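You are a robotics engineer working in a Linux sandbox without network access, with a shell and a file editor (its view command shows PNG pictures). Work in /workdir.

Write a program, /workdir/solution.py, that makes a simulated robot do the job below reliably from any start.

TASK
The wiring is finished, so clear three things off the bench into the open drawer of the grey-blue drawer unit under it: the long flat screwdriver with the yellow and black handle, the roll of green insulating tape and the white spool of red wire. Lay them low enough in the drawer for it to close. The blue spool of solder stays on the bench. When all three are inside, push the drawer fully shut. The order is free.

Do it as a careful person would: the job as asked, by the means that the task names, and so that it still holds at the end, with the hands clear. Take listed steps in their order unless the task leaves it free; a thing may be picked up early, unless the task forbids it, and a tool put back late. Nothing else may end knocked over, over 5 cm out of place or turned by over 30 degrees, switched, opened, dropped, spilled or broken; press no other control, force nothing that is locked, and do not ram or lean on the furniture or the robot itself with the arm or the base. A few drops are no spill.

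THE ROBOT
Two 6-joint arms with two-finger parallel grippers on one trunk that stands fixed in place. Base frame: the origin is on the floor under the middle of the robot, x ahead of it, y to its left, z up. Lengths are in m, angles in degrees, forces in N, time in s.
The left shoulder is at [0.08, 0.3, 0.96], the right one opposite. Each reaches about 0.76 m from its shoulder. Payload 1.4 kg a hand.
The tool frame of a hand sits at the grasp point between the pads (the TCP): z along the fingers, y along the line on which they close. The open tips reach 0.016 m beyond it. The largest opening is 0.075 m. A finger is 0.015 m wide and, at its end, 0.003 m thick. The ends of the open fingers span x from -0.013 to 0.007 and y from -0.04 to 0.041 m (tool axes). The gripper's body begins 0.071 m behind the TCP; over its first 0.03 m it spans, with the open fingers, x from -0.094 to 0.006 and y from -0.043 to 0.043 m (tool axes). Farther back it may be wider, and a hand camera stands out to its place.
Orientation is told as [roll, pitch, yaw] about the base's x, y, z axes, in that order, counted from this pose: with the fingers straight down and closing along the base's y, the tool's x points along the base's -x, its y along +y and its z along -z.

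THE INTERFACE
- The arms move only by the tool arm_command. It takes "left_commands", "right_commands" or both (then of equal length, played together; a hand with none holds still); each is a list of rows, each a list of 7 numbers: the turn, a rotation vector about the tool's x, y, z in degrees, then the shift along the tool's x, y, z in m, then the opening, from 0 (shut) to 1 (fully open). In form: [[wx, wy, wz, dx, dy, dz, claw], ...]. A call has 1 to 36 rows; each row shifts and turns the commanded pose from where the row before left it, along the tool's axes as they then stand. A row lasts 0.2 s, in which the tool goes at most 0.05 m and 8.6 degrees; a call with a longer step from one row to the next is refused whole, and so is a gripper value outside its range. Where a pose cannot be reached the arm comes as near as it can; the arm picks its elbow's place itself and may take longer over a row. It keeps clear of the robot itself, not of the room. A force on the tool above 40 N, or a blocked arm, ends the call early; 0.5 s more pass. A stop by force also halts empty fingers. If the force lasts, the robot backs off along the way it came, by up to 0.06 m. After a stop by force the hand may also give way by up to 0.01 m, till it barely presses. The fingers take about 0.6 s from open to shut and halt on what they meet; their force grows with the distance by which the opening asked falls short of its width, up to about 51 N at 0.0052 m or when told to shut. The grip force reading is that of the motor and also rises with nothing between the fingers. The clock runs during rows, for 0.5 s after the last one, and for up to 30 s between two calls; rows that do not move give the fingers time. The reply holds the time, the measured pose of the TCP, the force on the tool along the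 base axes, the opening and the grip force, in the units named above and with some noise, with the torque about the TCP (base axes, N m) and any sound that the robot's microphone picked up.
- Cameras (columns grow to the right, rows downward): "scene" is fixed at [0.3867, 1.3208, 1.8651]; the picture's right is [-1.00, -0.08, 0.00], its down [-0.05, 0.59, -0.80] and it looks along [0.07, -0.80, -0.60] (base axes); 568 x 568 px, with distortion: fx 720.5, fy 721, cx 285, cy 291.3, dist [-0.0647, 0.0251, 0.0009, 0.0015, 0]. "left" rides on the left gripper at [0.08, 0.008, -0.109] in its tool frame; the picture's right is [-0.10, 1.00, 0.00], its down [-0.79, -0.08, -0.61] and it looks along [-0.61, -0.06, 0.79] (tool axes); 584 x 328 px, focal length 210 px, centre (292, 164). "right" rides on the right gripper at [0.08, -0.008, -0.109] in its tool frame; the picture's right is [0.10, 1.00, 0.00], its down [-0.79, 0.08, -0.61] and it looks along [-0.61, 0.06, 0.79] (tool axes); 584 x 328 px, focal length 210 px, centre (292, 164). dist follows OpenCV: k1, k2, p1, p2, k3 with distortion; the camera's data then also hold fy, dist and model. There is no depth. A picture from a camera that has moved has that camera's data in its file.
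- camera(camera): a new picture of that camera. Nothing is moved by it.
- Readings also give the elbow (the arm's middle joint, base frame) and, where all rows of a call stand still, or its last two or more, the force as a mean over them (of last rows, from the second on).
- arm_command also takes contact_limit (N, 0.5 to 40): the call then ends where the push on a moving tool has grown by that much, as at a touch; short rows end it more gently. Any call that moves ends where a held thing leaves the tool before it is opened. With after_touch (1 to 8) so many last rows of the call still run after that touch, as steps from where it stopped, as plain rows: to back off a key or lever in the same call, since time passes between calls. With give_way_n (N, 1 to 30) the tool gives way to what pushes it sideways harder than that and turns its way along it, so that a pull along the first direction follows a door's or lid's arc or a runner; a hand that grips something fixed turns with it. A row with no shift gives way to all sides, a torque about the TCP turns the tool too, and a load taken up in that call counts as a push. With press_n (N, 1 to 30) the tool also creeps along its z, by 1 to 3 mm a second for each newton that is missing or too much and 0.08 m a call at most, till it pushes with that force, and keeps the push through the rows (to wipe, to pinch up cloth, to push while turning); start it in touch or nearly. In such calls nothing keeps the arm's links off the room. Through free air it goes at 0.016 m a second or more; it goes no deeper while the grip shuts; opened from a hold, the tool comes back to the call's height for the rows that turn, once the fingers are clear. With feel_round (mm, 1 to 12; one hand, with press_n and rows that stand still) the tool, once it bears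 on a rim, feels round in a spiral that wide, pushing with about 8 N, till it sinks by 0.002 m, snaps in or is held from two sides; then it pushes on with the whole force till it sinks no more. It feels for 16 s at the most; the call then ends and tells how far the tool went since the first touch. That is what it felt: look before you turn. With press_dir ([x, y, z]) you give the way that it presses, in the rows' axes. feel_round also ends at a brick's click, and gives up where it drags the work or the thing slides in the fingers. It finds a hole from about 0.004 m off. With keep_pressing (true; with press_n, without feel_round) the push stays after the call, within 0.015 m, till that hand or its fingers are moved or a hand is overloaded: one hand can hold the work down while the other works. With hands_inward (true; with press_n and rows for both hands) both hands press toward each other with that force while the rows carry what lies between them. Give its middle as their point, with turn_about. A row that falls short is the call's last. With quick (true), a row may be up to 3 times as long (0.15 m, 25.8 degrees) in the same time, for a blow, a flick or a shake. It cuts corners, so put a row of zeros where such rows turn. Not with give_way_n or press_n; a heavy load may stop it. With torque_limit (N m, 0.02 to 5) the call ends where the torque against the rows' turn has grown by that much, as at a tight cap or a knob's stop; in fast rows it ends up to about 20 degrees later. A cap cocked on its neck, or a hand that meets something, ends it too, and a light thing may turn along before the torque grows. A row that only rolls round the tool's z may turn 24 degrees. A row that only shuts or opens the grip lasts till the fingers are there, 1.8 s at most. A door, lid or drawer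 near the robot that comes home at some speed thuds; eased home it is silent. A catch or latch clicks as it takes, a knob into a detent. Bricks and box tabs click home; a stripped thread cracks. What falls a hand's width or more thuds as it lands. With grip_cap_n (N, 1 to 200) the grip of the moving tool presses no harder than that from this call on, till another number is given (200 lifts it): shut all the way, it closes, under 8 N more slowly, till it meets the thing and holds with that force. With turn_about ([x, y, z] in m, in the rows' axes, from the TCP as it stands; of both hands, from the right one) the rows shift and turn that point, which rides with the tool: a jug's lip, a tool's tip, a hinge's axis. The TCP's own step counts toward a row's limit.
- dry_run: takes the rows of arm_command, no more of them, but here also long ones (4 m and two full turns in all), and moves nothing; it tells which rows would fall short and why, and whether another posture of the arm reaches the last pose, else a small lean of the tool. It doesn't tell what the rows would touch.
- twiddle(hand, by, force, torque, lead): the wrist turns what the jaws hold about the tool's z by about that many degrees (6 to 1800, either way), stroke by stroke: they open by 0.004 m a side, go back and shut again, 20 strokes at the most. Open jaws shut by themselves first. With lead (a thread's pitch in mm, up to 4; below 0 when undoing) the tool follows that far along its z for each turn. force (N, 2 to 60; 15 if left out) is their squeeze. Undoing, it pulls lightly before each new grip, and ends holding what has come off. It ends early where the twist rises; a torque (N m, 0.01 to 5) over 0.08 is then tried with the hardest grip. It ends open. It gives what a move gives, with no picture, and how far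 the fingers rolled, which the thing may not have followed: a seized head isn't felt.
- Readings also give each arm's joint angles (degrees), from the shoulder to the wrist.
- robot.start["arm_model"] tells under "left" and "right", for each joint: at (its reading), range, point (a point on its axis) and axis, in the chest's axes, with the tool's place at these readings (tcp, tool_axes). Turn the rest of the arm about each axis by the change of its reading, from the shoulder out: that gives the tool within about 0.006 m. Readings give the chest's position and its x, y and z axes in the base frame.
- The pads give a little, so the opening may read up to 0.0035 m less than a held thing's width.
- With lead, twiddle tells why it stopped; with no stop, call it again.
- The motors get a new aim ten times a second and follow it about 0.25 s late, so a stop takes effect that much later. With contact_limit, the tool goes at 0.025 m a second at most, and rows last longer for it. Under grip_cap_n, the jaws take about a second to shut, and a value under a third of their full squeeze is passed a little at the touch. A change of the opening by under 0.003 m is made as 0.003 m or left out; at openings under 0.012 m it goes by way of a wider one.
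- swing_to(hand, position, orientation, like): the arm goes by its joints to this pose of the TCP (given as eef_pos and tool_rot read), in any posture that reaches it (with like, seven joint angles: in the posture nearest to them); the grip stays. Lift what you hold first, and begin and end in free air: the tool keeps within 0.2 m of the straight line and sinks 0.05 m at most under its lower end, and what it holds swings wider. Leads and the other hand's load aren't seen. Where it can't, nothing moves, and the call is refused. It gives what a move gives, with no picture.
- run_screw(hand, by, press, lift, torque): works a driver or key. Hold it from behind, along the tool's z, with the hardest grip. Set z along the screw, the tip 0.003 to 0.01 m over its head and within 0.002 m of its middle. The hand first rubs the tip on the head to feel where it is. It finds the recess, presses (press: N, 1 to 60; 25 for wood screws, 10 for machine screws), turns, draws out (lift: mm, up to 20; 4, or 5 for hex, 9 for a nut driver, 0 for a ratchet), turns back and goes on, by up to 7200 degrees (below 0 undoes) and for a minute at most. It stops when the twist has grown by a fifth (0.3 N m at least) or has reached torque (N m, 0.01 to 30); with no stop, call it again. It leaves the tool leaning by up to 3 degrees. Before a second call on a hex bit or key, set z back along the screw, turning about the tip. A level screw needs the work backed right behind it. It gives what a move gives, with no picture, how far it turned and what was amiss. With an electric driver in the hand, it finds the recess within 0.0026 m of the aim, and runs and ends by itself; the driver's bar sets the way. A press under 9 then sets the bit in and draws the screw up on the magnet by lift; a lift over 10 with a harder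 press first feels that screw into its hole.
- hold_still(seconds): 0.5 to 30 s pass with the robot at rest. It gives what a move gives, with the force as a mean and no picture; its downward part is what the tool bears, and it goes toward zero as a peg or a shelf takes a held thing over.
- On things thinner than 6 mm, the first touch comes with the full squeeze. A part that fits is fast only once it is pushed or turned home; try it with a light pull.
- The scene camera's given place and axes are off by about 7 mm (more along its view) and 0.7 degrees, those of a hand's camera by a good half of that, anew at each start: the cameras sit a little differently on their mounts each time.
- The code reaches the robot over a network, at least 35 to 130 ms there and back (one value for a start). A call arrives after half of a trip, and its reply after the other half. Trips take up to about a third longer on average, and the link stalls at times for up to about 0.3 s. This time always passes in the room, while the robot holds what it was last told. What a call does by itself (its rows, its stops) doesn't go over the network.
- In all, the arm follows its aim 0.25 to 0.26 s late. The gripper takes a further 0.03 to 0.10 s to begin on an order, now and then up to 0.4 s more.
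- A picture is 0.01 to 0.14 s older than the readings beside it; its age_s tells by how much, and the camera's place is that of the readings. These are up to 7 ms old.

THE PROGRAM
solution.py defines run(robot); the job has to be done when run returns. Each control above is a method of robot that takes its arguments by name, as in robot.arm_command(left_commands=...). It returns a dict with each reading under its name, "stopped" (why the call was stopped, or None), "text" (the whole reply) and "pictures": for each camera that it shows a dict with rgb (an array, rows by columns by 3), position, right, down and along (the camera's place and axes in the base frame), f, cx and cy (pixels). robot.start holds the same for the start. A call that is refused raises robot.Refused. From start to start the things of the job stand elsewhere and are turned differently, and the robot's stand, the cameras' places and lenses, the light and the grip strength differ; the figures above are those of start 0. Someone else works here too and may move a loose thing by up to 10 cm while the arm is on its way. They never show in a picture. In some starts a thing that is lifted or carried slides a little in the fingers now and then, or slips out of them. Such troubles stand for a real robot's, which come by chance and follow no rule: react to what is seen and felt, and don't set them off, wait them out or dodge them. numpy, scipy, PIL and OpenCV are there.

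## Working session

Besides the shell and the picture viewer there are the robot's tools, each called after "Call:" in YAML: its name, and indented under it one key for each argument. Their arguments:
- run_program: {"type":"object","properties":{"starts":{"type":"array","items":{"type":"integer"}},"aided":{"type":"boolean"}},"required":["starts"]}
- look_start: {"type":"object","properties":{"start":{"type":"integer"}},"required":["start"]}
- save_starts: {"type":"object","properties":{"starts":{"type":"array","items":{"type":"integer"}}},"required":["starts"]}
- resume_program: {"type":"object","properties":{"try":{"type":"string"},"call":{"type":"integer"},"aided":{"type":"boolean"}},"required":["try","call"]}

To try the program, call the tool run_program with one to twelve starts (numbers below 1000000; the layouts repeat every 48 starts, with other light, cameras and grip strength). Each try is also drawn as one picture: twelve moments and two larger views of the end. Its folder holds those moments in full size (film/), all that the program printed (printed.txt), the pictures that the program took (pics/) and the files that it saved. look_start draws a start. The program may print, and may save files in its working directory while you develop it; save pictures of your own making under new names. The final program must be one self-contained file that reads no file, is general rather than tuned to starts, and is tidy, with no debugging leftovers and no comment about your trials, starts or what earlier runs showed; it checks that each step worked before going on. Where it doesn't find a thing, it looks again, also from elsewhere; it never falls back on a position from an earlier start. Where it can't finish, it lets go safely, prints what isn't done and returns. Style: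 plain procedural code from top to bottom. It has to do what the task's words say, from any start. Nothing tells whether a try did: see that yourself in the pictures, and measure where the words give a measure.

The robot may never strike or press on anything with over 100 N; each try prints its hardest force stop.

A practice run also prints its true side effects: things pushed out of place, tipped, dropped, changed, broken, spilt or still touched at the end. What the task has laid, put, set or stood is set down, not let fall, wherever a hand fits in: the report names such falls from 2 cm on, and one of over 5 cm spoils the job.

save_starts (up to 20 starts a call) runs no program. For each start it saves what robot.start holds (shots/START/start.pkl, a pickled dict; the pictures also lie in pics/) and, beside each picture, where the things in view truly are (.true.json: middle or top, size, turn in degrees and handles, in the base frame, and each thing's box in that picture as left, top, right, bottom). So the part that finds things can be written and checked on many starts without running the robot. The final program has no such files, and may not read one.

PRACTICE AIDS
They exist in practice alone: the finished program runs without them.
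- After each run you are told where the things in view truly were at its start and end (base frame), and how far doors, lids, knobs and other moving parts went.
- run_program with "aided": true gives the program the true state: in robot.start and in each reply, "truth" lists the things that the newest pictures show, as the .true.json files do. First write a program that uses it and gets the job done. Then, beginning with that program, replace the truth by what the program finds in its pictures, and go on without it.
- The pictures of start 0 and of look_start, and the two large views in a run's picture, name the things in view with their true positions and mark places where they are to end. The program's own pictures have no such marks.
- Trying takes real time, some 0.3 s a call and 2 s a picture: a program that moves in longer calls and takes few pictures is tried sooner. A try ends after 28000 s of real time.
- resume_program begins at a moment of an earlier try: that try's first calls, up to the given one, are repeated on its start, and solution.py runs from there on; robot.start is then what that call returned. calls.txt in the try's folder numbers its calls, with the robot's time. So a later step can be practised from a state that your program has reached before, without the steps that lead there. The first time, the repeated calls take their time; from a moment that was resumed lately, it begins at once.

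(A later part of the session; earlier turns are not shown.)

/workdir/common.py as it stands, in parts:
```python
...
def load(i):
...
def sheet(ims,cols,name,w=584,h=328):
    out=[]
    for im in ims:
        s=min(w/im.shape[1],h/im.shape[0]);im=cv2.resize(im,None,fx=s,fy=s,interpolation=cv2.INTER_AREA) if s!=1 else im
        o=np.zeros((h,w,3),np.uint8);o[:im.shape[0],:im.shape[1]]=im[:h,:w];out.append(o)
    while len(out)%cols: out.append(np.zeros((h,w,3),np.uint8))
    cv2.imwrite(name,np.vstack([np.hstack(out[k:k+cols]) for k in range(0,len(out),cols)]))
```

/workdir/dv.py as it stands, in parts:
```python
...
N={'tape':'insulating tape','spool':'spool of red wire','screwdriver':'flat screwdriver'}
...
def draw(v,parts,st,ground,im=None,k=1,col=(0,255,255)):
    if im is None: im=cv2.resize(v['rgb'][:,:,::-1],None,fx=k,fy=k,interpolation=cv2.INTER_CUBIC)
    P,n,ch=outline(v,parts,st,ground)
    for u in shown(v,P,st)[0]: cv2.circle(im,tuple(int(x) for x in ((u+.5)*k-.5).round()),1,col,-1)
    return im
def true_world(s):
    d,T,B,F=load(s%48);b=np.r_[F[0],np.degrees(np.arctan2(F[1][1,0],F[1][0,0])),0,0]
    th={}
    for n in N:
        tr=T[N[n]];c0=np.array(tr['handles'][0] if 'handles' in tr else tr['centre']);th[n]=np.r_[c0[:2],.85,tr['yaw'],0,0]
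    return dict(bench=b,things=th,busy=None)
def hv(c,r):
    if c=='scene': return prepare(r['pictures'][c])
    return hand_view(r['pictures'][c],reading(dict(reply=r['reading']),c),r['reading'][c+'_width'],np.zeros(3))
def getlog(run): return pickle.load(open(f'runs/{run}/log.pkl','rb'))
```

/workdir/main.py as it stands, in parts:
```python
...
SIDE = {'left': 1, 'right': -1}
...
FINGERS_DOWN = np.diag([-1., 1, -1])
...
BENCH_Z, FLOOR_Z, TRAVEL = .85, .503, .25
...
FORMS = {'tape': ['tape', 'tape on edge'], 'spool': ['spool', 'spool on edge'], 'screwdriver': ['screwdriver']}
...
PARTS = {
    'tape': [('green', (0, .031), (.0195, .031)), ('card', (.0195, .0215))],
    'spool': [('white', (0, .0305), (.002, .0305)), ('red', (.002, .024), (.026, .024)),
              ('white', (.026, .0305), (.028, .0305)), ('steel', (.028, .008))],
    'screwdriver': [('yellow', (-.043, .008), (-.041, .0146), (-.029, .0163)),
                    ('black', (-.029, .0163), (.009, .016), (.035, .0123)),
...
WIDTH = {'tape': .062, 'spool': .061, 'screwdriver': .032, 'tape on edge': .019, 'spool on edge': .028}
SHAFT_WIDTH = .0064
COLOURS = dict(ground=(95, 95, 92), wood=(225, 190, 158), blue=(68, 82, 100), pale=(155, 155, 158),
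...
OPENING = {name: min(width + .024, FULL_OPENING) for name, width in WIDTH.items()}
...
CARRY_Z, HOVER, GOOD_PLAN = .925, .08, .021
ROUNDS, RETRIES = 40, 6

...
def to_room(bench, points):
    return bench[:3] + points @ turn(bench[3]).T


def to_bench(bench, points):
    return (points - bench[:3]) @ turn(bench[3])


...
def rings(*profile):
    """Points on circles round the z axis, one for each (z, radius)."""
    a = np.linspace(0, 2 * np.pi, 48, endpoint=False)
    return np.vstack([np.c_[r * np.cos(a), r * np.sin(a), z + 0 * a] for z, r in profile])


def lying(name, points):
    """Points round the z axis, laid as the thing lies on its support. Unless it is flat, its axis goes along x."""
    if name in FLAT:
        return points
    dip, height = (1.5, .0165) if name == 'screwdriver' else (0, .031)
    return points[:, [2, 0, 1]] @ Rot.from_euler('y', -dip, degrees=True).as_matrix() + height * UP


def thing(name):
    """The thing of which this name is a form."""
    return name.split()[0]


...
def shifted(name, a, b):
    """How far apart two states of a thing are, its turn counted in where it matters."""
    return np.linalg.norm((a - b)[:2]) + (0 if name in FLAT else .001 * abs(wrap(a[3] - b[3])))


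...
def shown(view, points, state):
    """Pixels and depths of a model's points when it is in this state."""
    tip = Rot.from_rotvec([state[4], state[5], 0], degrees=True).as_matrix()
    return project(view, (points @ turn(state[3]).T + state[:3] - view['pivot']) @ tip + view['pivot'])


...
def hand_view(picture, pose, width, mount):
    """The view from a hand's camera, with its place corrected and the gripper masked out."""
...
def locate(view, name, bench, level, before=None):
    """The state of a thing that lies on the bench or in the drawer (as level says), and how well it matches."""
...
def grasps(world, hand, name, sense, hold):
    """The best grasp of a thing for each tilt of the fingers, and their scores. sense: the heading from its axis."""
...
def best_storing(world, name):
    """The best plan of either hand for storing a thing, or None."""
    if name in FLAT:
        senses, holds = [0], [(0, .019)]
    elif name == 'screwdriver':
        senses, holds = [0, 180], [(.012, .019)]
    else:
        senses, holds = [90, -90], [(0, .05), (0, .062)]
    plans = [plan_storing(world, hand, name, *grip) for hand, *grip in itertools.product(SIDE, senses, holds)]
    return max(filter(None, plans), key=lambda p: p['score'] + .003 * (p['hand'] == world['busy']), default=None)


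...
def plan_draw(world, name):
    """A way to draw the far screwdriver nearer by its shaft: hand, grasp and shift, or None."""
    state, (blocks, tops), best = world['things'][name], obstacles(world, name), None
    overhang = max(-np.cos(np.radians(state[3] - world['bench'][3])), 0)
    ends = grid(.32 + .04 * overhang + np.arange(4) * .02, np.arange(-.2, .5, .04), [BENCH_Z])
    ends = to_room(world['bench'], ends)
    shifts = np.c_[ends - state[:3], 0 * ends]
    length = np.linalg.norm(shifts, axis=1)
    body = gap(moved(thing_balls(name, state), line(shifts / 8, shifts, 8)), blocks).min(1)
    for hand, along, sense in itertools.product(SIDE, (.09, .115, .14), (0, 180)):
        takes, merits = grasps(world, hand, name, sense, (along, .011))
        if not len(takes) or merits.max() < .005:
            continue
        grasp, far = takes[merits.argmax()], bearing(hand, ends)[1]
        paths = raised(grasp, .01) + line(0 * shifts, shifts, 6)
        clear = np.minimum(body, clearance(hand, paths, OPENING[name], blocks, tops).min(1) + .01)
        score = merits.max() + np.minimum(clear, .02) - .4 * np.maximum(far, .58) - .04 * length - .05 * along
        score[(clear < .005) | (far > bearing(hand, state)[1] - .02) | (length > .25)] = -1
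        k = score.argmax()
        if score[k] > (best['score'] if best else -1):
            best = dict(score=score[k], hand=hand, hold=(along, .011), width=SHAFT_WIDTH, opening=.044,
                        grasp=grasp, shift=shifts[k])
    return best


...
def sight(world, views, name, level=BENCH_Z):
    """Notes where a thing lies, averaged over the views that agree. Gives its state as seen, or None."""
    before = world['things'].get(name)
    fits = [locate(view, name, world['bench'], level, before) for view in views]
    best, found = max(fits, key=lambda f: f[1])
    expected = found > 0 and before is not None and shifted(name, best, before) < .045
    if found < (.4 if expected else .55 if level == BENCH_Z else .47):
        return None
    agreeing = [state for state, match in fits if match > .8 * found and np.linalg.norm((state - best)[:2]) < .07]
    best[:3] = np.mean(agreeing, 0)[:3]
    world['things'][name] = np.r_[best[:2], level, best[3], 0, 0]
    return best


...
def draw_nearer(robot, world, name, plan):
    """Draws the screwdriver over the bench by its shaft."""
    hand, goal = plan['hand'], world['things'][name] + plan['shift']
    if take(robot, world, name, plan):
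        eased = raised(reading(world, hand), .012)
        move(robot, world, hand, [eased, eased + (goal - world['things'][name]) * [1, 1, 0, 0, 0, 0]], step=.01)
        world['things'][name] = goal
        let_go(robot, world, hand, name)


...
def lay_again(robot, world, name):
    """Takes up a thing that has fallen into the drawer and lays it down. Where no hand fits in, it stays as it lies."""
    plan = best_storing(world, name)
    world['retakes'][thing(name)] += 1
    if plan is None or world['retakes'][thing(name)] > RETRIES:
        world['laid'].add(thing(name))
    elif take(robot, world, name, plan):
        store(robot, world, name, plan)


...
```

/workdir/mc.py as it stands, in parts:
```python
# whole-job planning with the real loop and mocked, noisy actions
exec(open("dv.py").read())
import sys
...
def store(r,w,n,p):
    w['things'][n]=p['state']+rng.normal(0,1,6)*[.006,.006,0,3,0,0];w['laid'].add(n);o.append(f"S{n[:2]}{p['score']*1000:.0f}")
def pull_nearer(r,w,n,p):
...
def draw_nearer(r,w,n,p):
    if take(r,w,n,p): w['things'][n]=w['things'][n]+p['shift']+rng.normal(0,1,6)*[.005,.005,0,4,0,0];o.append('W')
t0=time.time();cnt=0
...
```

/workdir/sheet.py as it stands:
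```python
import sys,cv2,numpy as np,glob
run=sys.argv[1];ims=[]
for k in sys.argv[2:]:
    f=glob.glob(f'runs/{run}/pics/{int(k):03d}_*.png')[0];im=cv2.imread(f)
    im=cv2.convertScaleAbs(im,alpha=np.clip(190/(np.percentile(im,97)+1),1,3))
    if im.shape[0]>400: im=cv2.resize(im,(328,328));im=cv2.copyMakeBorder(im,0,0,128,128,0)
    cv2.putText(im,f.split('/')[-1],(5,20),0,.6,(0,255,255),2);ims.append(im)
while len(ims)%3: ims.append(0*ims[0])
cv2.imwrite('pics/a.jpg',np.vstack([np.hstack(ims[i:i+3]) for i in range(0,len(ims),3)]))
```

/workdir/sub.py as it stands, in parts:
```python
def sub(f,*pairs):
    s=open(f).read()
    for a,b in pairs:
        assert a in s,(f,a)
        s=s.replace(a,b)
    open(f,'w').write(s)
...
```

View /workdir/pics/a.jpg

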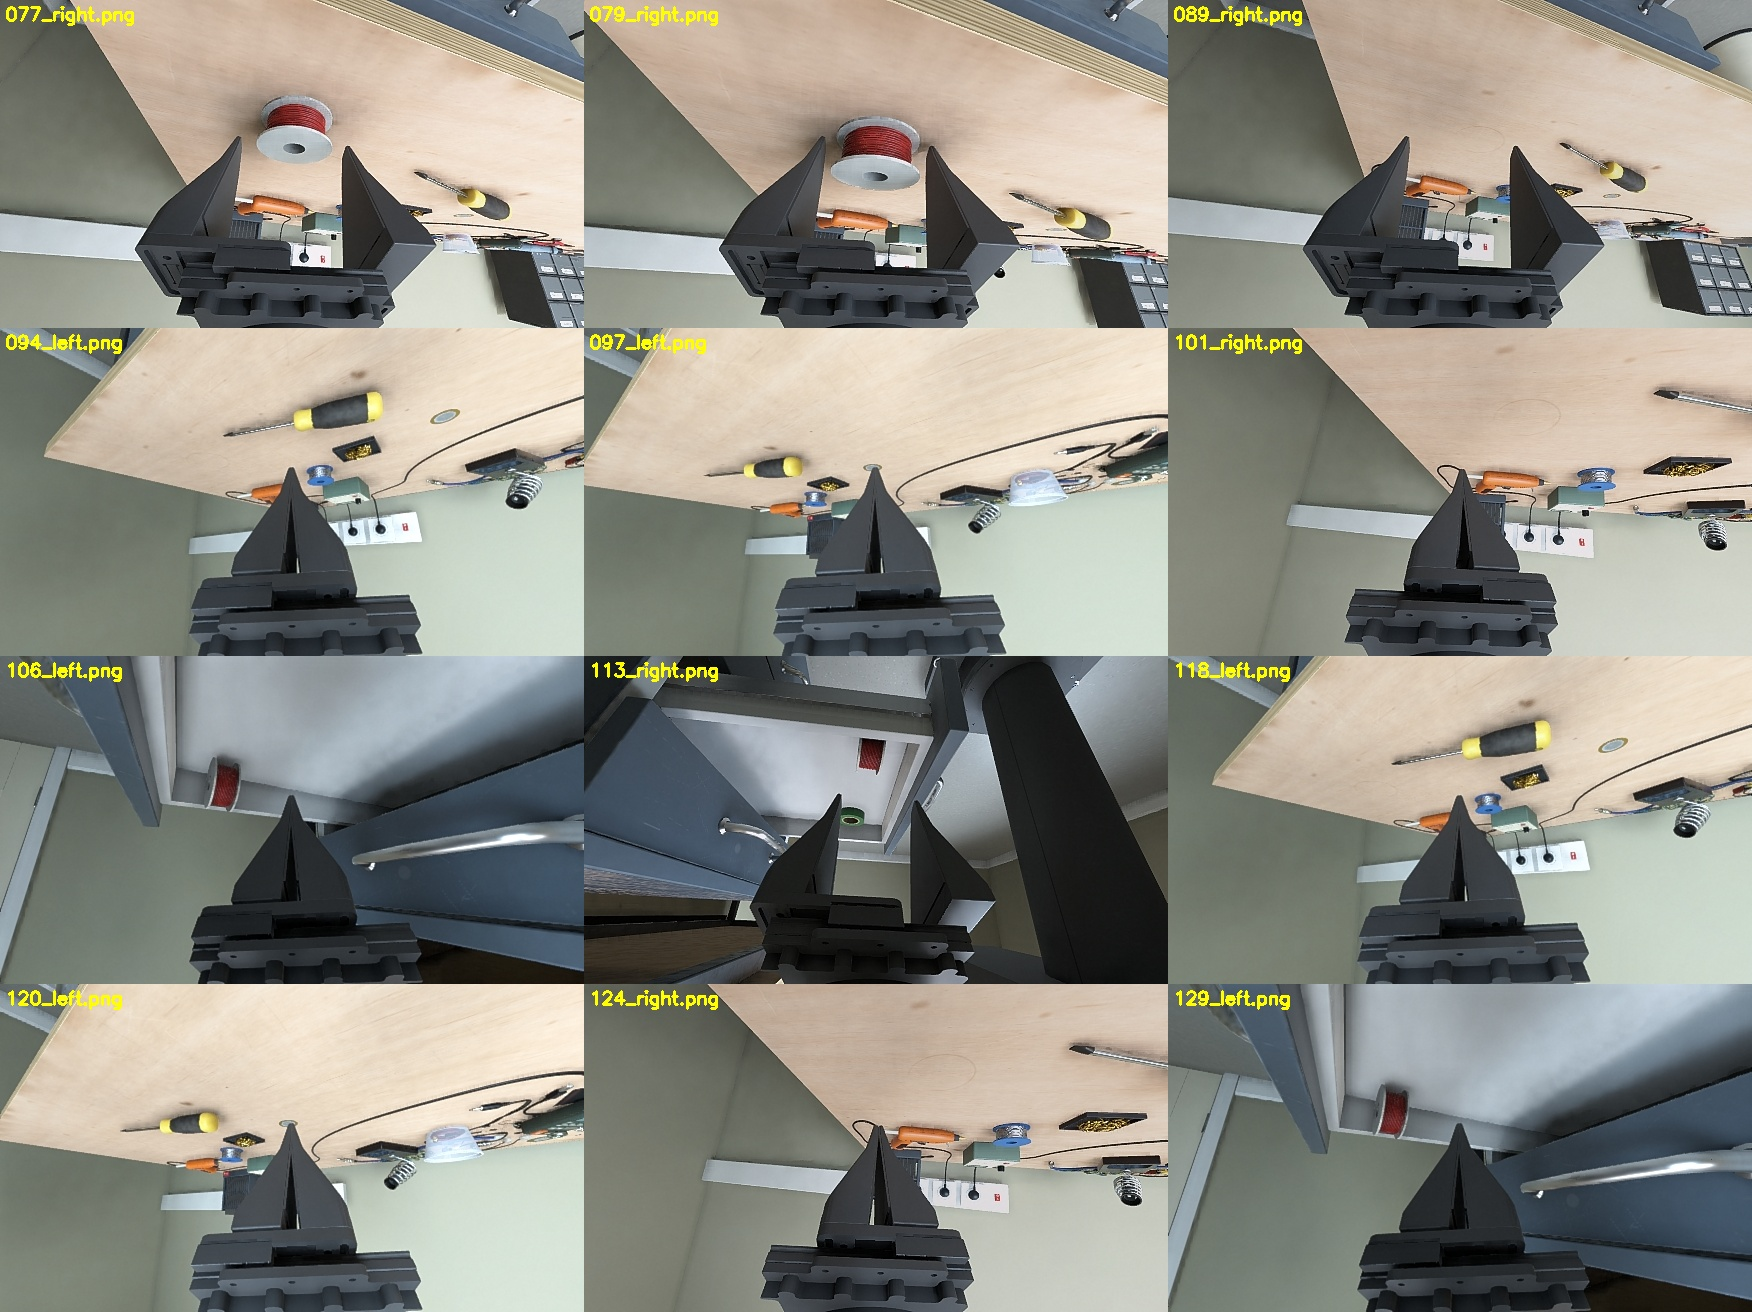

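```bash
cd /workdir && sh mk.sh && cat mk.sh summ.py seg.sh pick.py dv.py
```

```text
cat main.py harness.py > solution.py
from dv import *
import sys,re
for run in sorted(glob.glob('runs/'+sys.argv[1]+'_*'),key=lambda r:int(r.split('start')[1])):
    s=int(run.split('start')[1]);w=true_world(s);o=[];notes=[];cur='';ws=[]
    for l in open(run+'/trace.txt'):
        m=re.match(r'(lay_again|draw_nearer|take|pull_nearer|search|inspect|store|shut_drawer) ?(\w*)',l)
        if m: cur=m[1];o.append({'lay_again':'L','draw_nearer':'W','take':'T','pull_nearer':'P','search':'?','inspect':'I','store':'S','shut_drawer':'D'}[cur]+m[2][:2]);ws=[]
        if o and l.startswith('-> False'): o[-1]+='x'
        if '>>' in l and 'click' not in l: notes.append((o or ['-'])[-1]+' '+l.strip()[:125])
        if o and 'click' in l: o[-1]+='c'
        m=re.search(r' w([\d.]+) g(\d+)',l)
        if m and cur=='store' and int(m[2])>10:
            ws.append(float(m[1]))
            if abs(ws[-1]-ws[0])>1.5 and '~' not in o[-1]: o[-1]+=f'~{ws[0]}>{ws[-1]}'
        if 'Error' in l: notes.append(l)
    T={}
    for t,c,r in getlog(run[5:]):
        if 'shut' not in t: T.update({x['name']:x for x in r['truth']})
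    e=[]
    for n in N:
        if N[n] in T:
            x=T[N[n]];c=np.array(x['handles'][0] if 'handles' in x else x['centre']);st=np.r_[c[:2],.503,x['yaw'],0,0]
            B=thing_balls(n,st);B[4:,3]=np.minimum(B[4:,3],.004 if n[1]=="c" else 1);g=gap(B,obstacles(dict(bench=w["bench"],things={}))[0])
            e.append(f"{n[:2]} z{x['centre'][2]*1000:.0f} gap{g*1000:.0f}")
    bl=[l for l in open(run+'/trace.txt') if l.startswith('bench')]
    if bl and '[' in bl[0][:8]:
        b=np.array(bl[0].split('[')[1].split(']')[0].split(),float);d=(b-w['bench'])
        e.append(f"bench {d[0]*1000:.0f},{d[1]*1000:.0f},{d[3]:.0f}")
    print(s,' '.join(o),'|',', '.join(e))
    for n in notes[:6]: print('     ',n)
# sh seg.sh RUN pattern nth count : compact trace from the nth match on
n=$(grep -n "$2" runs/$1/trace.txt | sed -n "$3p" | cut -d: -f1)
sed -n "$n,\$p" runs/$1/trace.txt | grep -v -e '-> None$' | sed -e 's/way:<(4, 6)> //' -e 's/0\.\([0-9][0-9][0-9]\)/\1/g' -e 's/, / /g' -e 's/^ *//' | cut -c1-160 | head -$4
# python pick.py RUN i j k ... -> pics/a.jpg
import sys
from common import *
ims=[]
for a in sys.argv[1:]:
    if not a.isdigit(): L=pickle.load(open('runs/'+a+'/log.pkl','rb'));continue
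    tag,c,r=L[int(a)];im=r['pictures'][c]['rgb'][:,:,::-1].copy()
    if c=='scene': im=cv2.resize(im[120:448],(584,328))
    cv2.putText(im,tag,(5,20),0,.7,(0,0,255),2);ims.append(im)
sheet(ims,3,'pics/a.jpg')
from common import *
import glob,time
exec(open('main.py').read())
N={'tape':'insulating tape','spool':'spool of red wire','screwdriver':'flat screwdriver'}
def logs(pat='runs/009_start*'):
    for f in sorted(glob.glob(pat)):
        try: L=pickle.load(open(f+'/log.pkl','rb'))
        except Exception as e: continue
        s=int(f.split('start')[-1]);_,T0,_,F=load(s%48)
        for t,c,r in L:
            T=dict(T0);T.update({x['name']:x for x in r.get('truth',[])})
            yield s,t,c,r,T,F
def pose(r,h):
    return np.array(r[h+'_eef_pos']),Rot.from_euler('xyz',r[h+'_tool_rot'],degrees=True).as_matrix()@FINGERS_DOWN
def draw(v,parts,st,ground,im=None,k=1,col=(0,255,255)):
    if im is None: im=cv2.resize(v['rgb'][:,:,::-1],None,fx=k,fy=k,interpolation=cv2.INTER_CUBIC)
    P,n,ch=outline(v,parts,st,ground)
    for u in shown(v,P,st)[0]: cv2.circle(im,tuple(int(x) for x in ((u+.5)*k-.5).round()),1,col,-1)
    return im
def true_world(s):
    d,T,B,F=load(s%48);b=np.r_[F[0],np.degrees(np.arctan2(F[1][1,0],F[1][0,0])),0,0]
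    th={}
    for n in N:
        tr=T[N[n]];c0=np.array(tr['handles'][0] if 'handles' in tr else tr['centre']);th[n]=np.r_[c0[:2],.85,tr['yaw'],0,0]
    return dict(bench=b,things=th,busy=None)
def hv(c,r):
    if c=='scene': return prepare(r['pictures'][c])
    return hand_view(r['pictures'][c],reading(dict(reply=r['reading']),c),r['reading'][c+'_width'],np.zeros(3))
def getlog(run): return pickle.load(open(f'runs/{run}/log.pkl','rb'))
```

Call:
run_program:
  starts: [505]
  aided: true

```text
start 505: the program ran to its end; ended at 253 s after 152 calls; force stops 0; side effects: none; picture: runs/029_start505/film.png
truly, at the start (base frame, m): flat screwdriver middle [0.674, 0.048, 0.865], turned -103.0 degrees; second drawer inside top [0.548, -0.02, 0.503], turned -90.0 degrees; insulating tape middle [0.726, 0.343, 0.859], turned -43.0 degrees; spool of red wire middle [0.703, -0.217, 0.864], turned -153.0 degrees; second drawer middle [0.491, -0.02, 0.511], slid to 0.25 (shut 0.0, open 0.395); new brass piezo disc middle [0.805, 0.22, 0.85], turned -90.0 degrees
truly, at the end (base frame, m): flat screwdriver middle [0.742, -0.044, 0.51], turned -70.0 degrees; insulating tape middle [0.676, 0.093, 0.512], turned -141.0 degrees; spool of red wire middle [0.678, -0.125, 0.517], turned -65.0 degrees; second drawer middle [0.741, -0.02, 0.511], slid to -0.0 (shut 0.0, open 0.395)
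truly, parts that move: second drawer slides from 0 (shut) to 395 (open) mm: 250 at the start, -0 to 250.1 on the way, -0 at the end; top drawer slides from 0 (shut) to 395 (open) mm: 0 at the start, 0 to 0 on the way, 0 at the end; third drawer slides from 0 (shut) to 395 (open) mm: 0 at the start, 0 to 0 on the way, 0 at the end; bottom drawer slides from 0 (shut) to 395 (open) mm: 0 at the start, 0 to 0 on the way, 0 at the end; glue gun trigger turns from 0 (shut) to 24 (open) degrees: -0 at the start, -0 to -0 on the way, -0 at the end; fume fan switch turns from -12 (shut) to 12 (open) degrees: -12 at the start, -12 to -12 on the way, -12 at the end; amplifier gain knob turns from 0 (shut) to 270 (open) degrees: 0 at the start, 0 to 0 on the way, 0 at the end
```

```bash
cd /workdir && cat runs/028_start505/pics/113_right.json; echo; ls runs/028_start505/pics/*.png | sed 's/.*\///' | tr '\n' ' '; sed -n 50,75p runs/028_start505/calls.txt | tr '\n' ';'; python sheet.py 028_start505 135 152 158 173 179 184 186 188 190 210 212 217
```

```text
{"position": [0.3937, -0.3466, 0.7131], "right": [-0.9964, -0.0673, -0.0515], "down": [-0.0735, 0.3844, 0.9202], "along": [-0.0421, 0.9207, -0.388], "f": 210.1, "cx": 292.0, "cy": 164.0, "age_s": 0.046}
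000_left.png 000_right.png 000_scene.png 005_left.png 007_left.png 011_right.png 014_right.png 016_scene.png 019_left.png 021_left.png 028_left.png 031_left.png 033_left.png 035_left.png 053_left.png 055_left.png 061_right.png 065_right.png 072_right.png 075_right.png 077_right.png 079_right.png 089_right.png 092_scene.png 094_left.png 097_left.png 101_right.png 106_left.png 113_right.png 118_left.png 120_left.png 124_right.png 129_left.png 135_right.png 139_scene.png 141_left.png 143_left.png 147_right.png 152_left.png 158_right.png 163_left.png 165_left.png 169_right.png 173_left.png 179_right.png 184_right.png 186_right.png 188_right.png 190_right.png 210_right.png 212_right.png 217_left.png 220_left.png 226_left.png 229_left.png 231_left.png 237_left.png 240_left.png 242_left.png 245_left.png 247_left.png 261_left.png 263_left.png 50 90.4 s arm_command;51 91.2 s arm_command;52 91.2 s camera;53 92.5 s arm_command;54 94.0 s arm_command;55 97.0 s arm_command;56 98.8 s arm_command;57 99.9 s arm_command;58 100.0 s camera;59 106.8 s arm_command;60 106.8 s camera;61 108.9 s arm_command;62 109.0 s camera;63 110.4 s arm_command;64 110.5 s camera;65 112.1 s arm_command;66 114.0 s arm_command;67 117.5 s arm_command;68 119.6 s arm_command;69 121.7 s arm_command;70 125.2 s arm_command;71 126.4 s arm_command;72 126.5 s camera;73 131.0 s arm_command;74 131.0 s camera;75 136.6 s arm_command;
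```

View /workdir/pics/a.jpg

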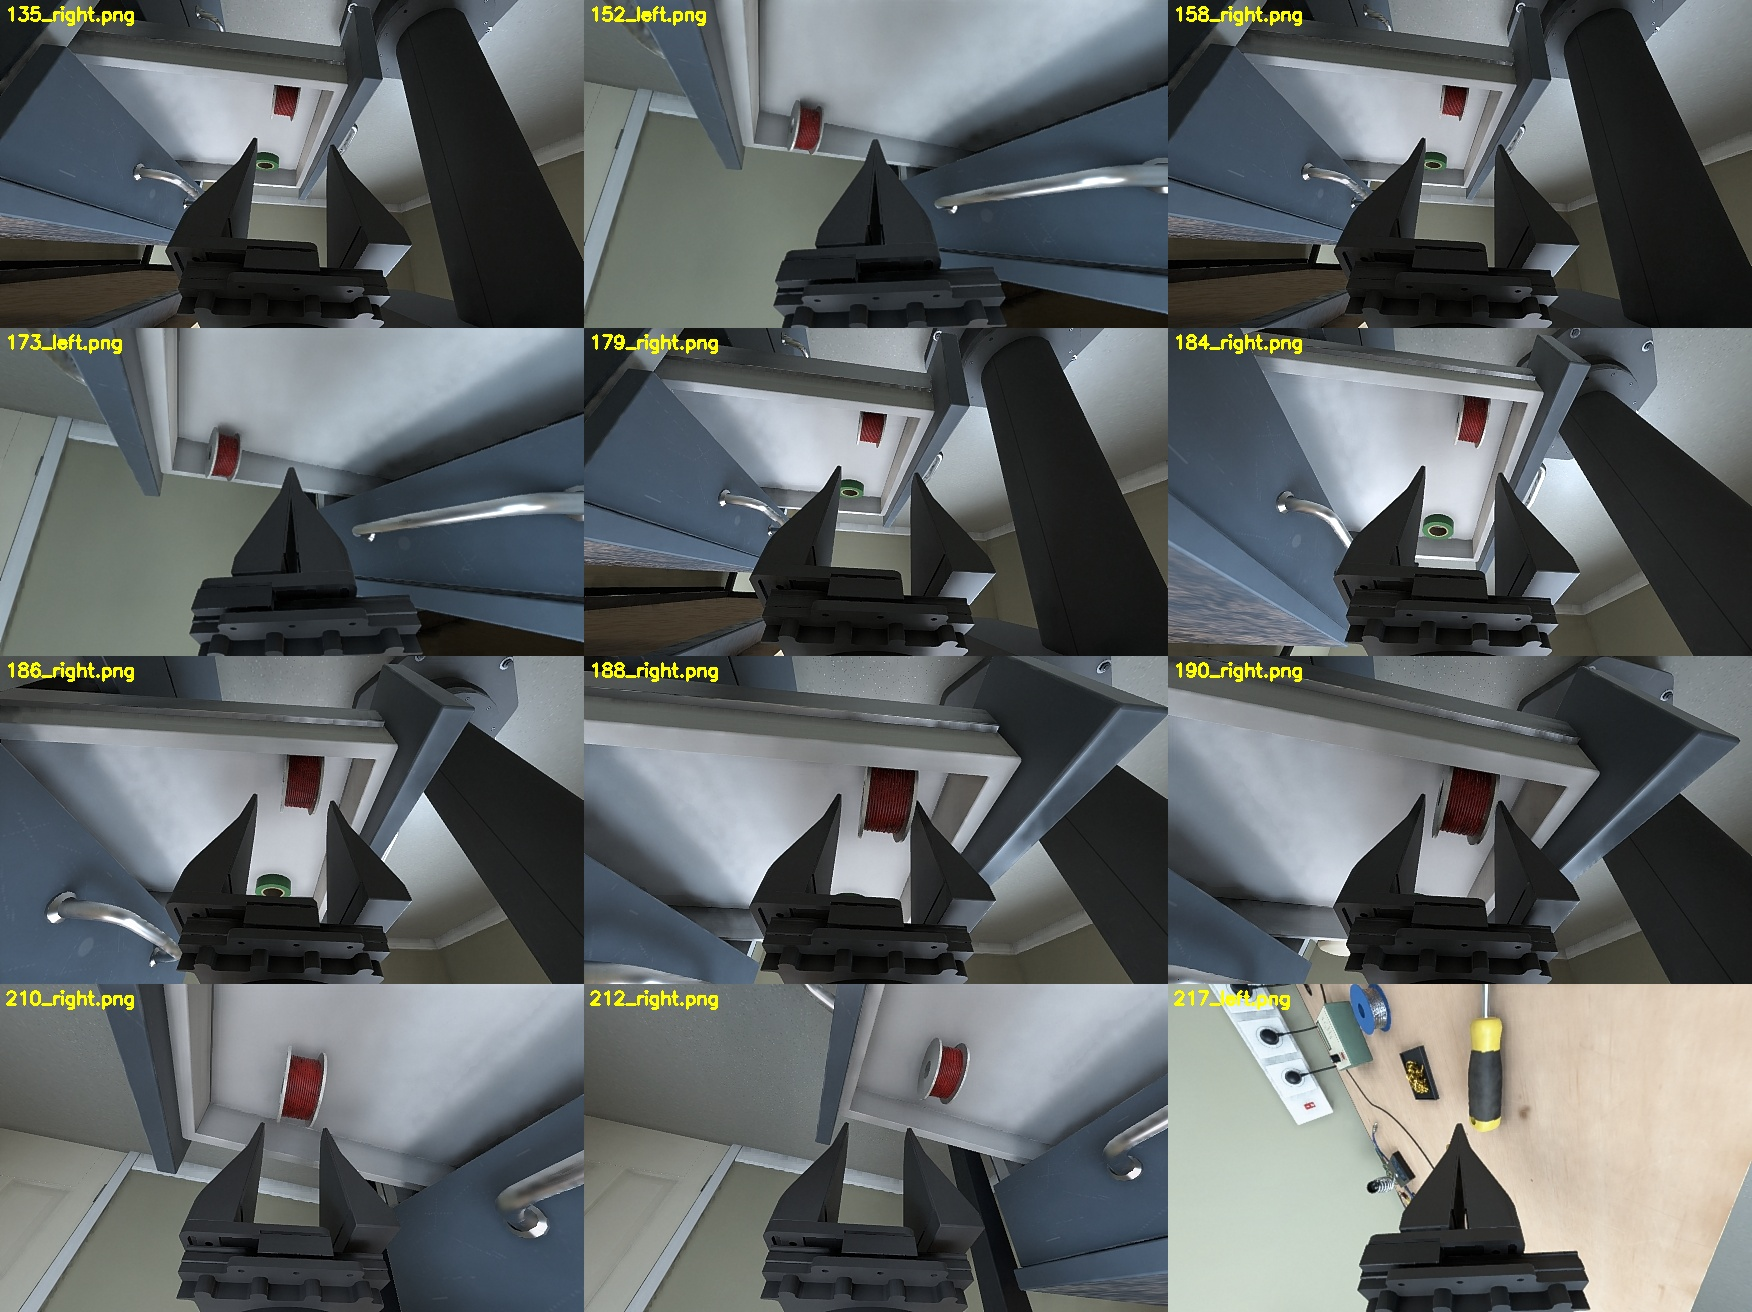

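```bash
cd /workdir && cat > off.py <<'E'
exec(open('dv.py').read())
import json
def picview(run,k,width=None):
    f=glob.glob(f'runs/{run}/pics/{k:03d}_*.png')[0];p=json.load(open(f[:-3]+'json'));p['rgb']=cv2.imread(f)[:,:,::-1].copy()
    h=f.split('_')[-1][:-4];s=SIDE[h]
    C=np.array([[-.10*s,1,0],[-.79,-.08*s,-.61],[-.61,-.06*s,.79]]);R=Rot.align_vectors([p['right'],p['down'],p['along']],C)[0].as_matrix()
    pos=np.array(p['position'])-R@[.08,.008*s,-.109]
    pose=np.r_[pos,Rot.from_matrix(R@FINGERS_DOWN).as_euler('ZXY',degrees=True)*[1,1,-1]]
    return hand_view(p,pose,width,np.zeros(3))
E
cat > t40.py <<'E'
exec(open('off.py').read())
w=true_world(505);name='spool on edge';parts=[(lying(name, rings(*profile)), colour) for colour, *profile in PARTS[name]]
ims=[];before=None
for k,wd in((106,0),(113,.052),(129,0),(135,.052),(152,0),(158,.052),(173,0),(179,.052),(184,.052),(186,.052),(188,.052),(190,.052)):
    v=picview('028_start505',k,wd);st,f=locate(v,name,w['bench'],FLOOR_Z,before if wd else None)
    print(k,st.round(3),round(f,2),None if before is None else round(shifted(name,st,before),3))
    if not wd or k>=179: before=np.r_[st[:2],FLOOR_Z,st[3],0,0]
    u=shown(v,np.array([[0,0,.03]]),st)[0][0].astype(int);im=draw(v,parts,st,'pale',k=3);im=cv2.copyMakeBorder(im,200,200,200,200,0)
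    ims.append(im[u[1]*3+40:u[1]*3+360,u[0]*3+40:u[0]*3+360])
cv2.imwrite('pics/a.jpg',np.vstack([np.hstack(ims[i:i+4]) for i in(0,4,8)]))
E
python t40.py
```

```text
106 [ 0.389 -0.179  0.509 -0.276  2.667  4.922] 0.76 None
113 [ 0.397 -0.141  0.502 -4.533  0.28  -0.757] 0.37 0.043
129 [  0.389  -0.182   0.508 179.836   2.544   5.408] 0.72 0.183
135 [ 4.00000e-01 -1.42000e-01  5.02000e-01  1.78619e+02  1.51000e-01
 -2.59700e+00] 0.36 0.043
152 [  0.389  -0.183   0.508 179.935   2.402   4.786] 0.69 0.001
158 [ 3.99000e-01 -1.42000e-01  5.02000e-01  1.75703e+02  1.78000e-01
 -1.72400e+00] 0.34 0.046
173 [ 0.39  -0.182  0.508  0.147  2.392  4.724] 0.71 0.181
179 [ 0.4   -0.137  0.5   -2.996  0.762 -2.33 ] 0.41 0.049
184 [ 0.396 -0.141  0.495 -4.513  0.056 -1.639] 0.69 0.008
186 [ 0.392 -0.14   0.498 -4.876  0.195 -0.985] 0.4 0.004
188 [ 0.389 -0.131  0.486  1.521  0.048 -4.723] 0.55 0.016
190 [ 0.387 -0.132  0.487  3.151  1.069 -7.425] 0.52 0.004
```

View /workdir/pics/a.jpg

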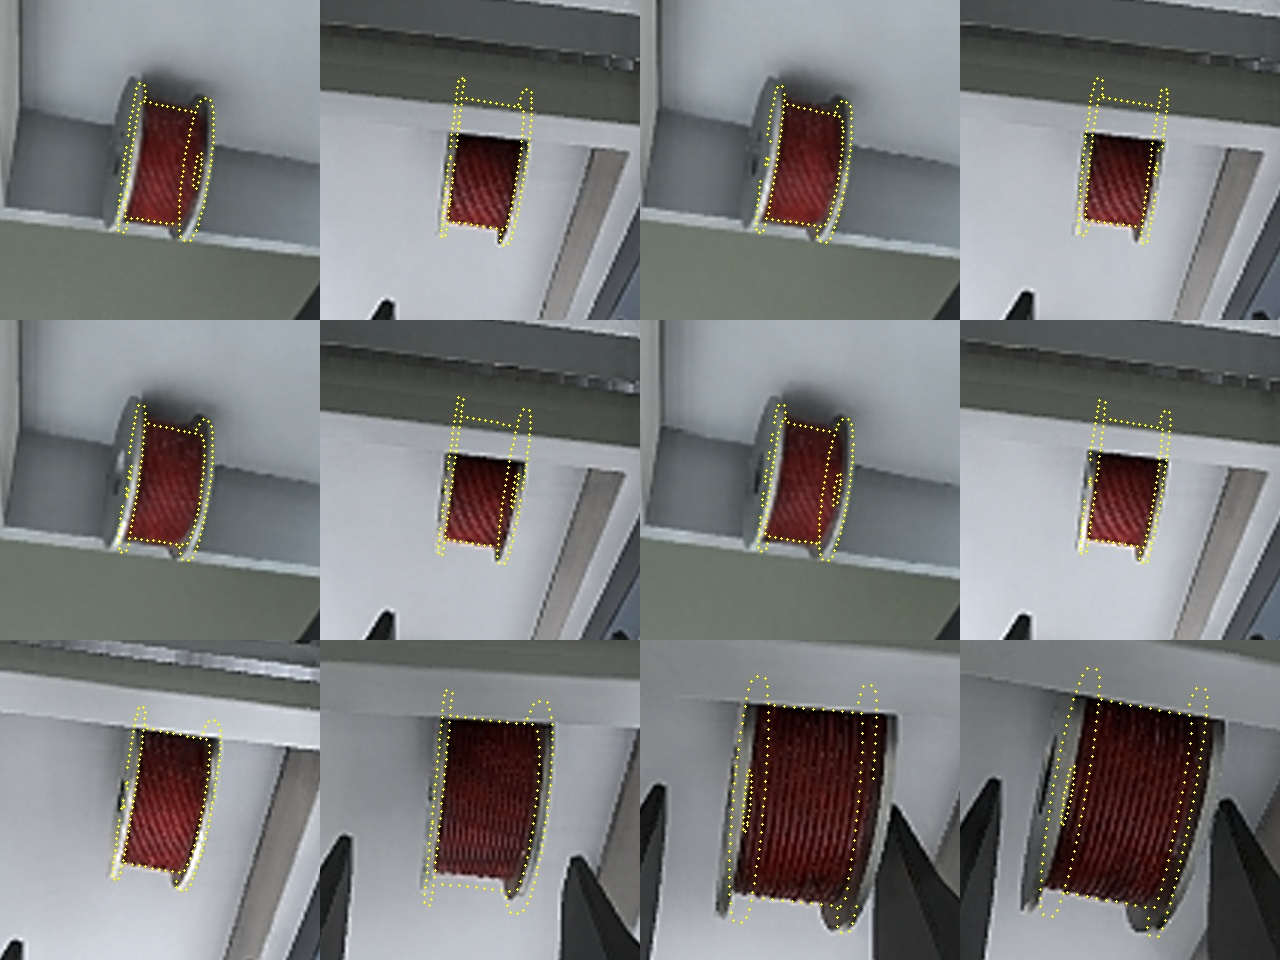

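```bash
cd /workdir && ls runs | sed 's/_.*//' | uniq -c | tr '\n' ' '; cat > t41.py <<'E'
exec(open('dv.py').read())
rng=np.random.default_rng(0);res={};t0=time.time();true={}
for run in sorted(glob.glob('runs/02[1279]_*')+glob.glob('runs/020_*')):
    s=int(run.split('start')[1]);w=true_world(s)
    try: L=getlog(run[5:])
    except Exception: continue
    T={}
    for t,c,r in L:
        T.update({x['name']:x for x in r['truth']})
        if c=='scene' or r['pictures'][c]['position'][2]>.86 or r['pictures'][c]['position'][2]<.5: continue
        v=hv(c,r)
        for n in N:
            if N[n] in T and T[N[n]]['centre'][2]>.7 and n not in t:
                for form in FORMS[n]:
                    b=np.r_[to_room(w['bench'],np.array([rng.uniform(.1,.25),rng.uniform(-.13,.13),FLOOR_Z])),rng.uniform(-180,180),0,0]
                    st,f=locate(v,form,w['bench'],FLOOR_Z,b);res.setdefault(form,[]).append(f)
    if time.time()-t0>400: break
for k,x in res.items(): print(k,len(x),np.percentile(x,[50,90,97,100]).round(2),np.sort(x)[-5:].round(2))
E
OMP_NUM_THREADS=1 python t41.py; nproc
```

```text
      1 002       1 005       2 006       1 007       1 008      10 009       1 010       2 011       2 012       6 013       6 014      10 015      10 016       8 017       1 018       2 019       2 020       8 021      12 022       1 023       1 024       1 025       1 026       8 027      12 028       1 029 spool 93 [0.1  0.19 0.23 0.33] [0.23 0.23 0.23 0.28 0.33]
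spool on edge 93 [0.11 0.21 0.26 0.28] [0.26 0.26 0.28 0.28 0.28]
screwdriver 112 [0.06 0.21 0.32 0.58] [0.3  0.33 0.34 0.35 0.58]
tape 40 [0.01 0.05 0.07 0.1 ] [0.05 0.06 0.06 0.07 0.1 ]
tape on edge 40 [0.01 0.03 0.06 0.06] [0.03 0.03 0.05 0.06 0.06]
2
```

```bash
cd /workdir && cat > t42.py <<'E'
exec(open('dv.py').read())
rng=np.random.default_rng(1);ims=[]
for run in sorted(glob.glob('runs/02[1279]_*')+glob.glob('runs/020_*')):
    s=int(run.split('start')[1]);w=true_world(s)
    try: L=getlog(run[5:])
    except Exception: continue
    T={}
    for t,c,r in L:
        T.update({x['name']:x for x in r['truth']})
        if c=='scene' or r['pictures'][c]['position'][2]>.86 or r['pictures'][c]['position'][2]<.5: continue
        v=hv(c,r);n='screwdriver'
        if N[n] in T and T[N[n]]['centre'][2]>.7 and n not in t:
            for _ in range(3):
                b=np.r_[to_room(w['bench'],np.array([rng.uniform(.1,.25),rng.uniform(-.13,.13),FLOOR_Z])),rng.uniform(-180,180),0,0]
                st,f=locate(v,n,w['bench'],FLOOR_Z,b)
                if f>.38:
                    print(run,t,round(f,2),to_bench(w['bench'],st[:3]).round(3),round(shifted(n,st,b),3))
                    ims.append(draw(v,[(lying(n, rings(*p)), col) for col,*p in PARTS[n]],st,'pale'))
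sheet(ims[:6],3,'pics/a.jpg')
E
OMP_NUM_THREADS=1 python t42.py
```

```text
runs/021_start165 8 store tape 0.66 [ 0.24  -0.121  0.504] 0.043
runs/021_start168 28 store spool 0.45 [0.223 0.092 0.505] 0.09
runs/021_start168 28 store spool 0.4 [0.214 0.085 0.505] 0.137
runs/021_start168 28 store spool 0.5 [0.234 0.117 0.504] 0.036
runs/027_start283 8 store spool 0.6 [0.246 0.056 0.506] 0.07
```

View /workdir/pics/a.jpg

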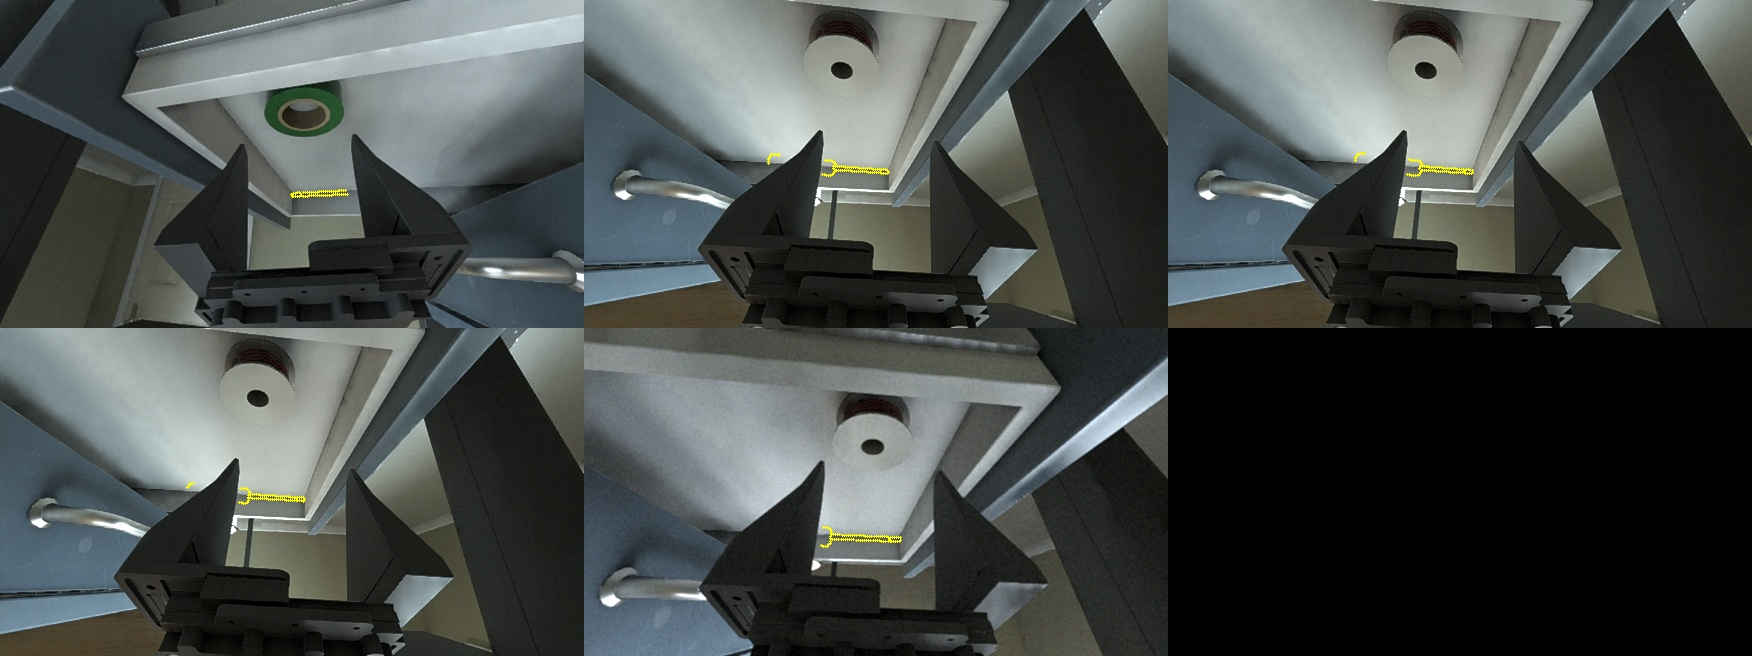

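```bash
cd /workdir && cat sub.py && cat > e2.py <<'E'
from sub import *
sub('main.py',
("""    expected = found > 0 and before is not None and shifted(name, best, before) < .045
    if found < (.4 if expected else .55 if level == BENCH_Z else .47):
""","""    expected = found > 0 and before is not None and shifted(name, best, before) < .055
    if found < (.4 if expected else .55) - (.09 if level == FLOOR_Z else 0):
"""),
("ROUNDS, RETRIES = 40, 6","ROUNDS, RETRIES, RETAKES = 40, 6, 4"),
("world['retakes'][thing(name)] > RETRIES","world['retakes'][thing(name)] > RETAKES"),
('''"""A way to draw the far screwdriver nearer by its shaft: hand, grasp and shift, or None."""''',
 '''"""A way to draw the far screwdriver nearer by its handle or its shaft: hand, grasp and shift, or None."""'''),
("""    for hand, along, sense in itertools.product(SIDE, (.09, .115, .14), (0, 180)):
        takes, merits = grasps(world, hand, name, sense, (along, .011))
        if not len(takes) or merits.max() < .005:
            continue
""","""    grips = [(HANDLE_HOLD, WIDTH[name], OPENING[name], -.005)]
    grips += [((along, .011), SHAFT_WIDTH, .044, .005) for along in (.09, .115, .14)]
    for hand, sense, (hold, width, opening, least_merit) in itertools.product(SIDE, (0, 180), grips):
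        takes, merits = grasps(world, hand, name, sense, hold)
        if not len(takes) or merits.max() < least_merit:
            continue
"""),
("- .04 * length - .05 * along","- .04 * length - .05 * hold[0]"),
("""            best = dict(score=score[k], hand=hand, hold=(along, .011), width=SHAFT_WIDTH, opening=.044,
                        grasp=grasp, shift=shifts[k])
""","""            best = dict(score=score[k], hand=hand, hold=hold, width=width, opening=opening,
                        grasp=grasp, shift=shifts[k])
"""),
("[0, 180], [(.012, .019)]","[0, 180], [HANDLE_HOLD]"),
("SHAFT_WIDTH = .0064","SHAFT_WIDTH, HANDLE_HOLD = .0064, (.012, .019)"),
('"""Draws the screwdriver over the bench by its shaft."""','"""Grips the screwdriver and draws it over the bench."""'),
)
E
python e2.py && cat > mc2.py <<'E'
# screwdriver grasp statistics
src=open('mc.py').read().replace('exec(open("dv.py").read())','import sys;exec(open("dv.py").read().replace("main.py",sys.argv[3]))')
src=src.replace("w['laid'].add(n);","w['laid'].add(n);BK.append((s,p['grasp'][4],p['grasp'][5],p['way'][3][4],sum(x in('Psc','Wh','Ws') for x in o),' '.join(o))) if n=='screwdriver' else 0;").replace("o.append('W')","o.append('Wh' if p['width']>.02 else 'Ws')")
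BK=[]
exec(src)
from collections import Counter
print('bank',sorted(Counter(abs(b[1]) for b in BK).items()));print('place bank',sorted(Counter(abs(b[3]) for b in BK).items()));print('moves',sorted(Counter(b[4] for b in BK).items()))
for b in BK:
    if abs(b[1])>20: print(b)
E
export OMP_NUM_THREADS=1; (python mc2.py 0 250 main_v1.py > m0.txt &  python mc2.py 0 250 main.py > m1.txt; wait); cut -c1-200 m0.txt | sed 's/np.float64//g'; echo; cut -c1-200 m1.txt| sed 's/np.float64//g'
```

```text
def sub(f,*pairs):
    s=open(f).read()
    for a,b in pairs:
        assert a in s,(f,a)
        s=s.replace(a,b)
    open(f,'w').write(s)
def between(f,a,b,new):
    s=open(f).read();i=s.index(a);j=s.index(b,i+1) if b else len(s)
    open(f,'w').write(s[:i]+new+s[j:])
18 jobs
bank [((5.0), 5), ((10.0), 2), ((15.0), 1), ((20.0), 3), ((25.0), 5), ((30.0), 2)]
place bank [((0.0), 1), ((10.0), 5), ((20.0), 7), ((30.0), 5)]
moves [(0, 8), (1, 5), (2, 1), (3, 4)]
(2, (-25.0), (30.0), (20.0), 1, 'Sta40 moved Ssp33 Psc')
(10, (-25.0), (30.0), (-20.0), 3, 'moved Sta24 Psp Ssp35 Psc Psc Psc')
(12, (25.0), (30.0), (-20.0), 2, 'Sta41 moved Ssp38 Psc Psc')
(16, (-30.0), (10.0), (-10.0), 3, 'Ssp40 Pta Sta41 moved Psc Psc Psc')
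(18, (-25.0), (10.0), (-10.0), 3, 'Sta38 moved Ssp33 Psc Psc Psc')
(20, (25.0), (30.0), (20.0), 0, 'Sta42 moved')
(32, (30.0), (10.0), (-10.0), 3, 'moved Pta Sta37 Psp Ssp38 Psc Psc Psc')

32 ok Pta Sta34 moved Psp Ssp35 Psc Psc Ssc6
19 jobs
bank [((0.0), 2), ((5.0), 1), ((10.0), 2), ((15.0), 3), ((20.0), 6), ((25.0), 3), ((30.0), 1), ((35.0), 1)]
place bank [((0.0), 1), ((10.0), 8), ((20.0), 4), ((30.0), 6)]
moves [(0, 9), (1, 6), (2, 3), (3, 1)]
(10, (-25.0), (20.0), (-30.0), 2, 'Ssp36 Sta24 moved Psc Wh')
(16, (25.0), (25.0), (-30.0), 2, 'Ssp39 Pta Sta37 moved Psc Psc')
(18, (-30.0), (15.0), (0.0), 3, 'Sta39 moved Ssp39 Psc Psc Psc')
(24, (25.0), (25.0), (-30.0), 1, 'moved Ssp34 Pta Sta41 Wh')
(32, (35.0), (10.0), (-10.0), 2, 'Pta Sta34 moved Psp Ssp35 Psc Psc')
```

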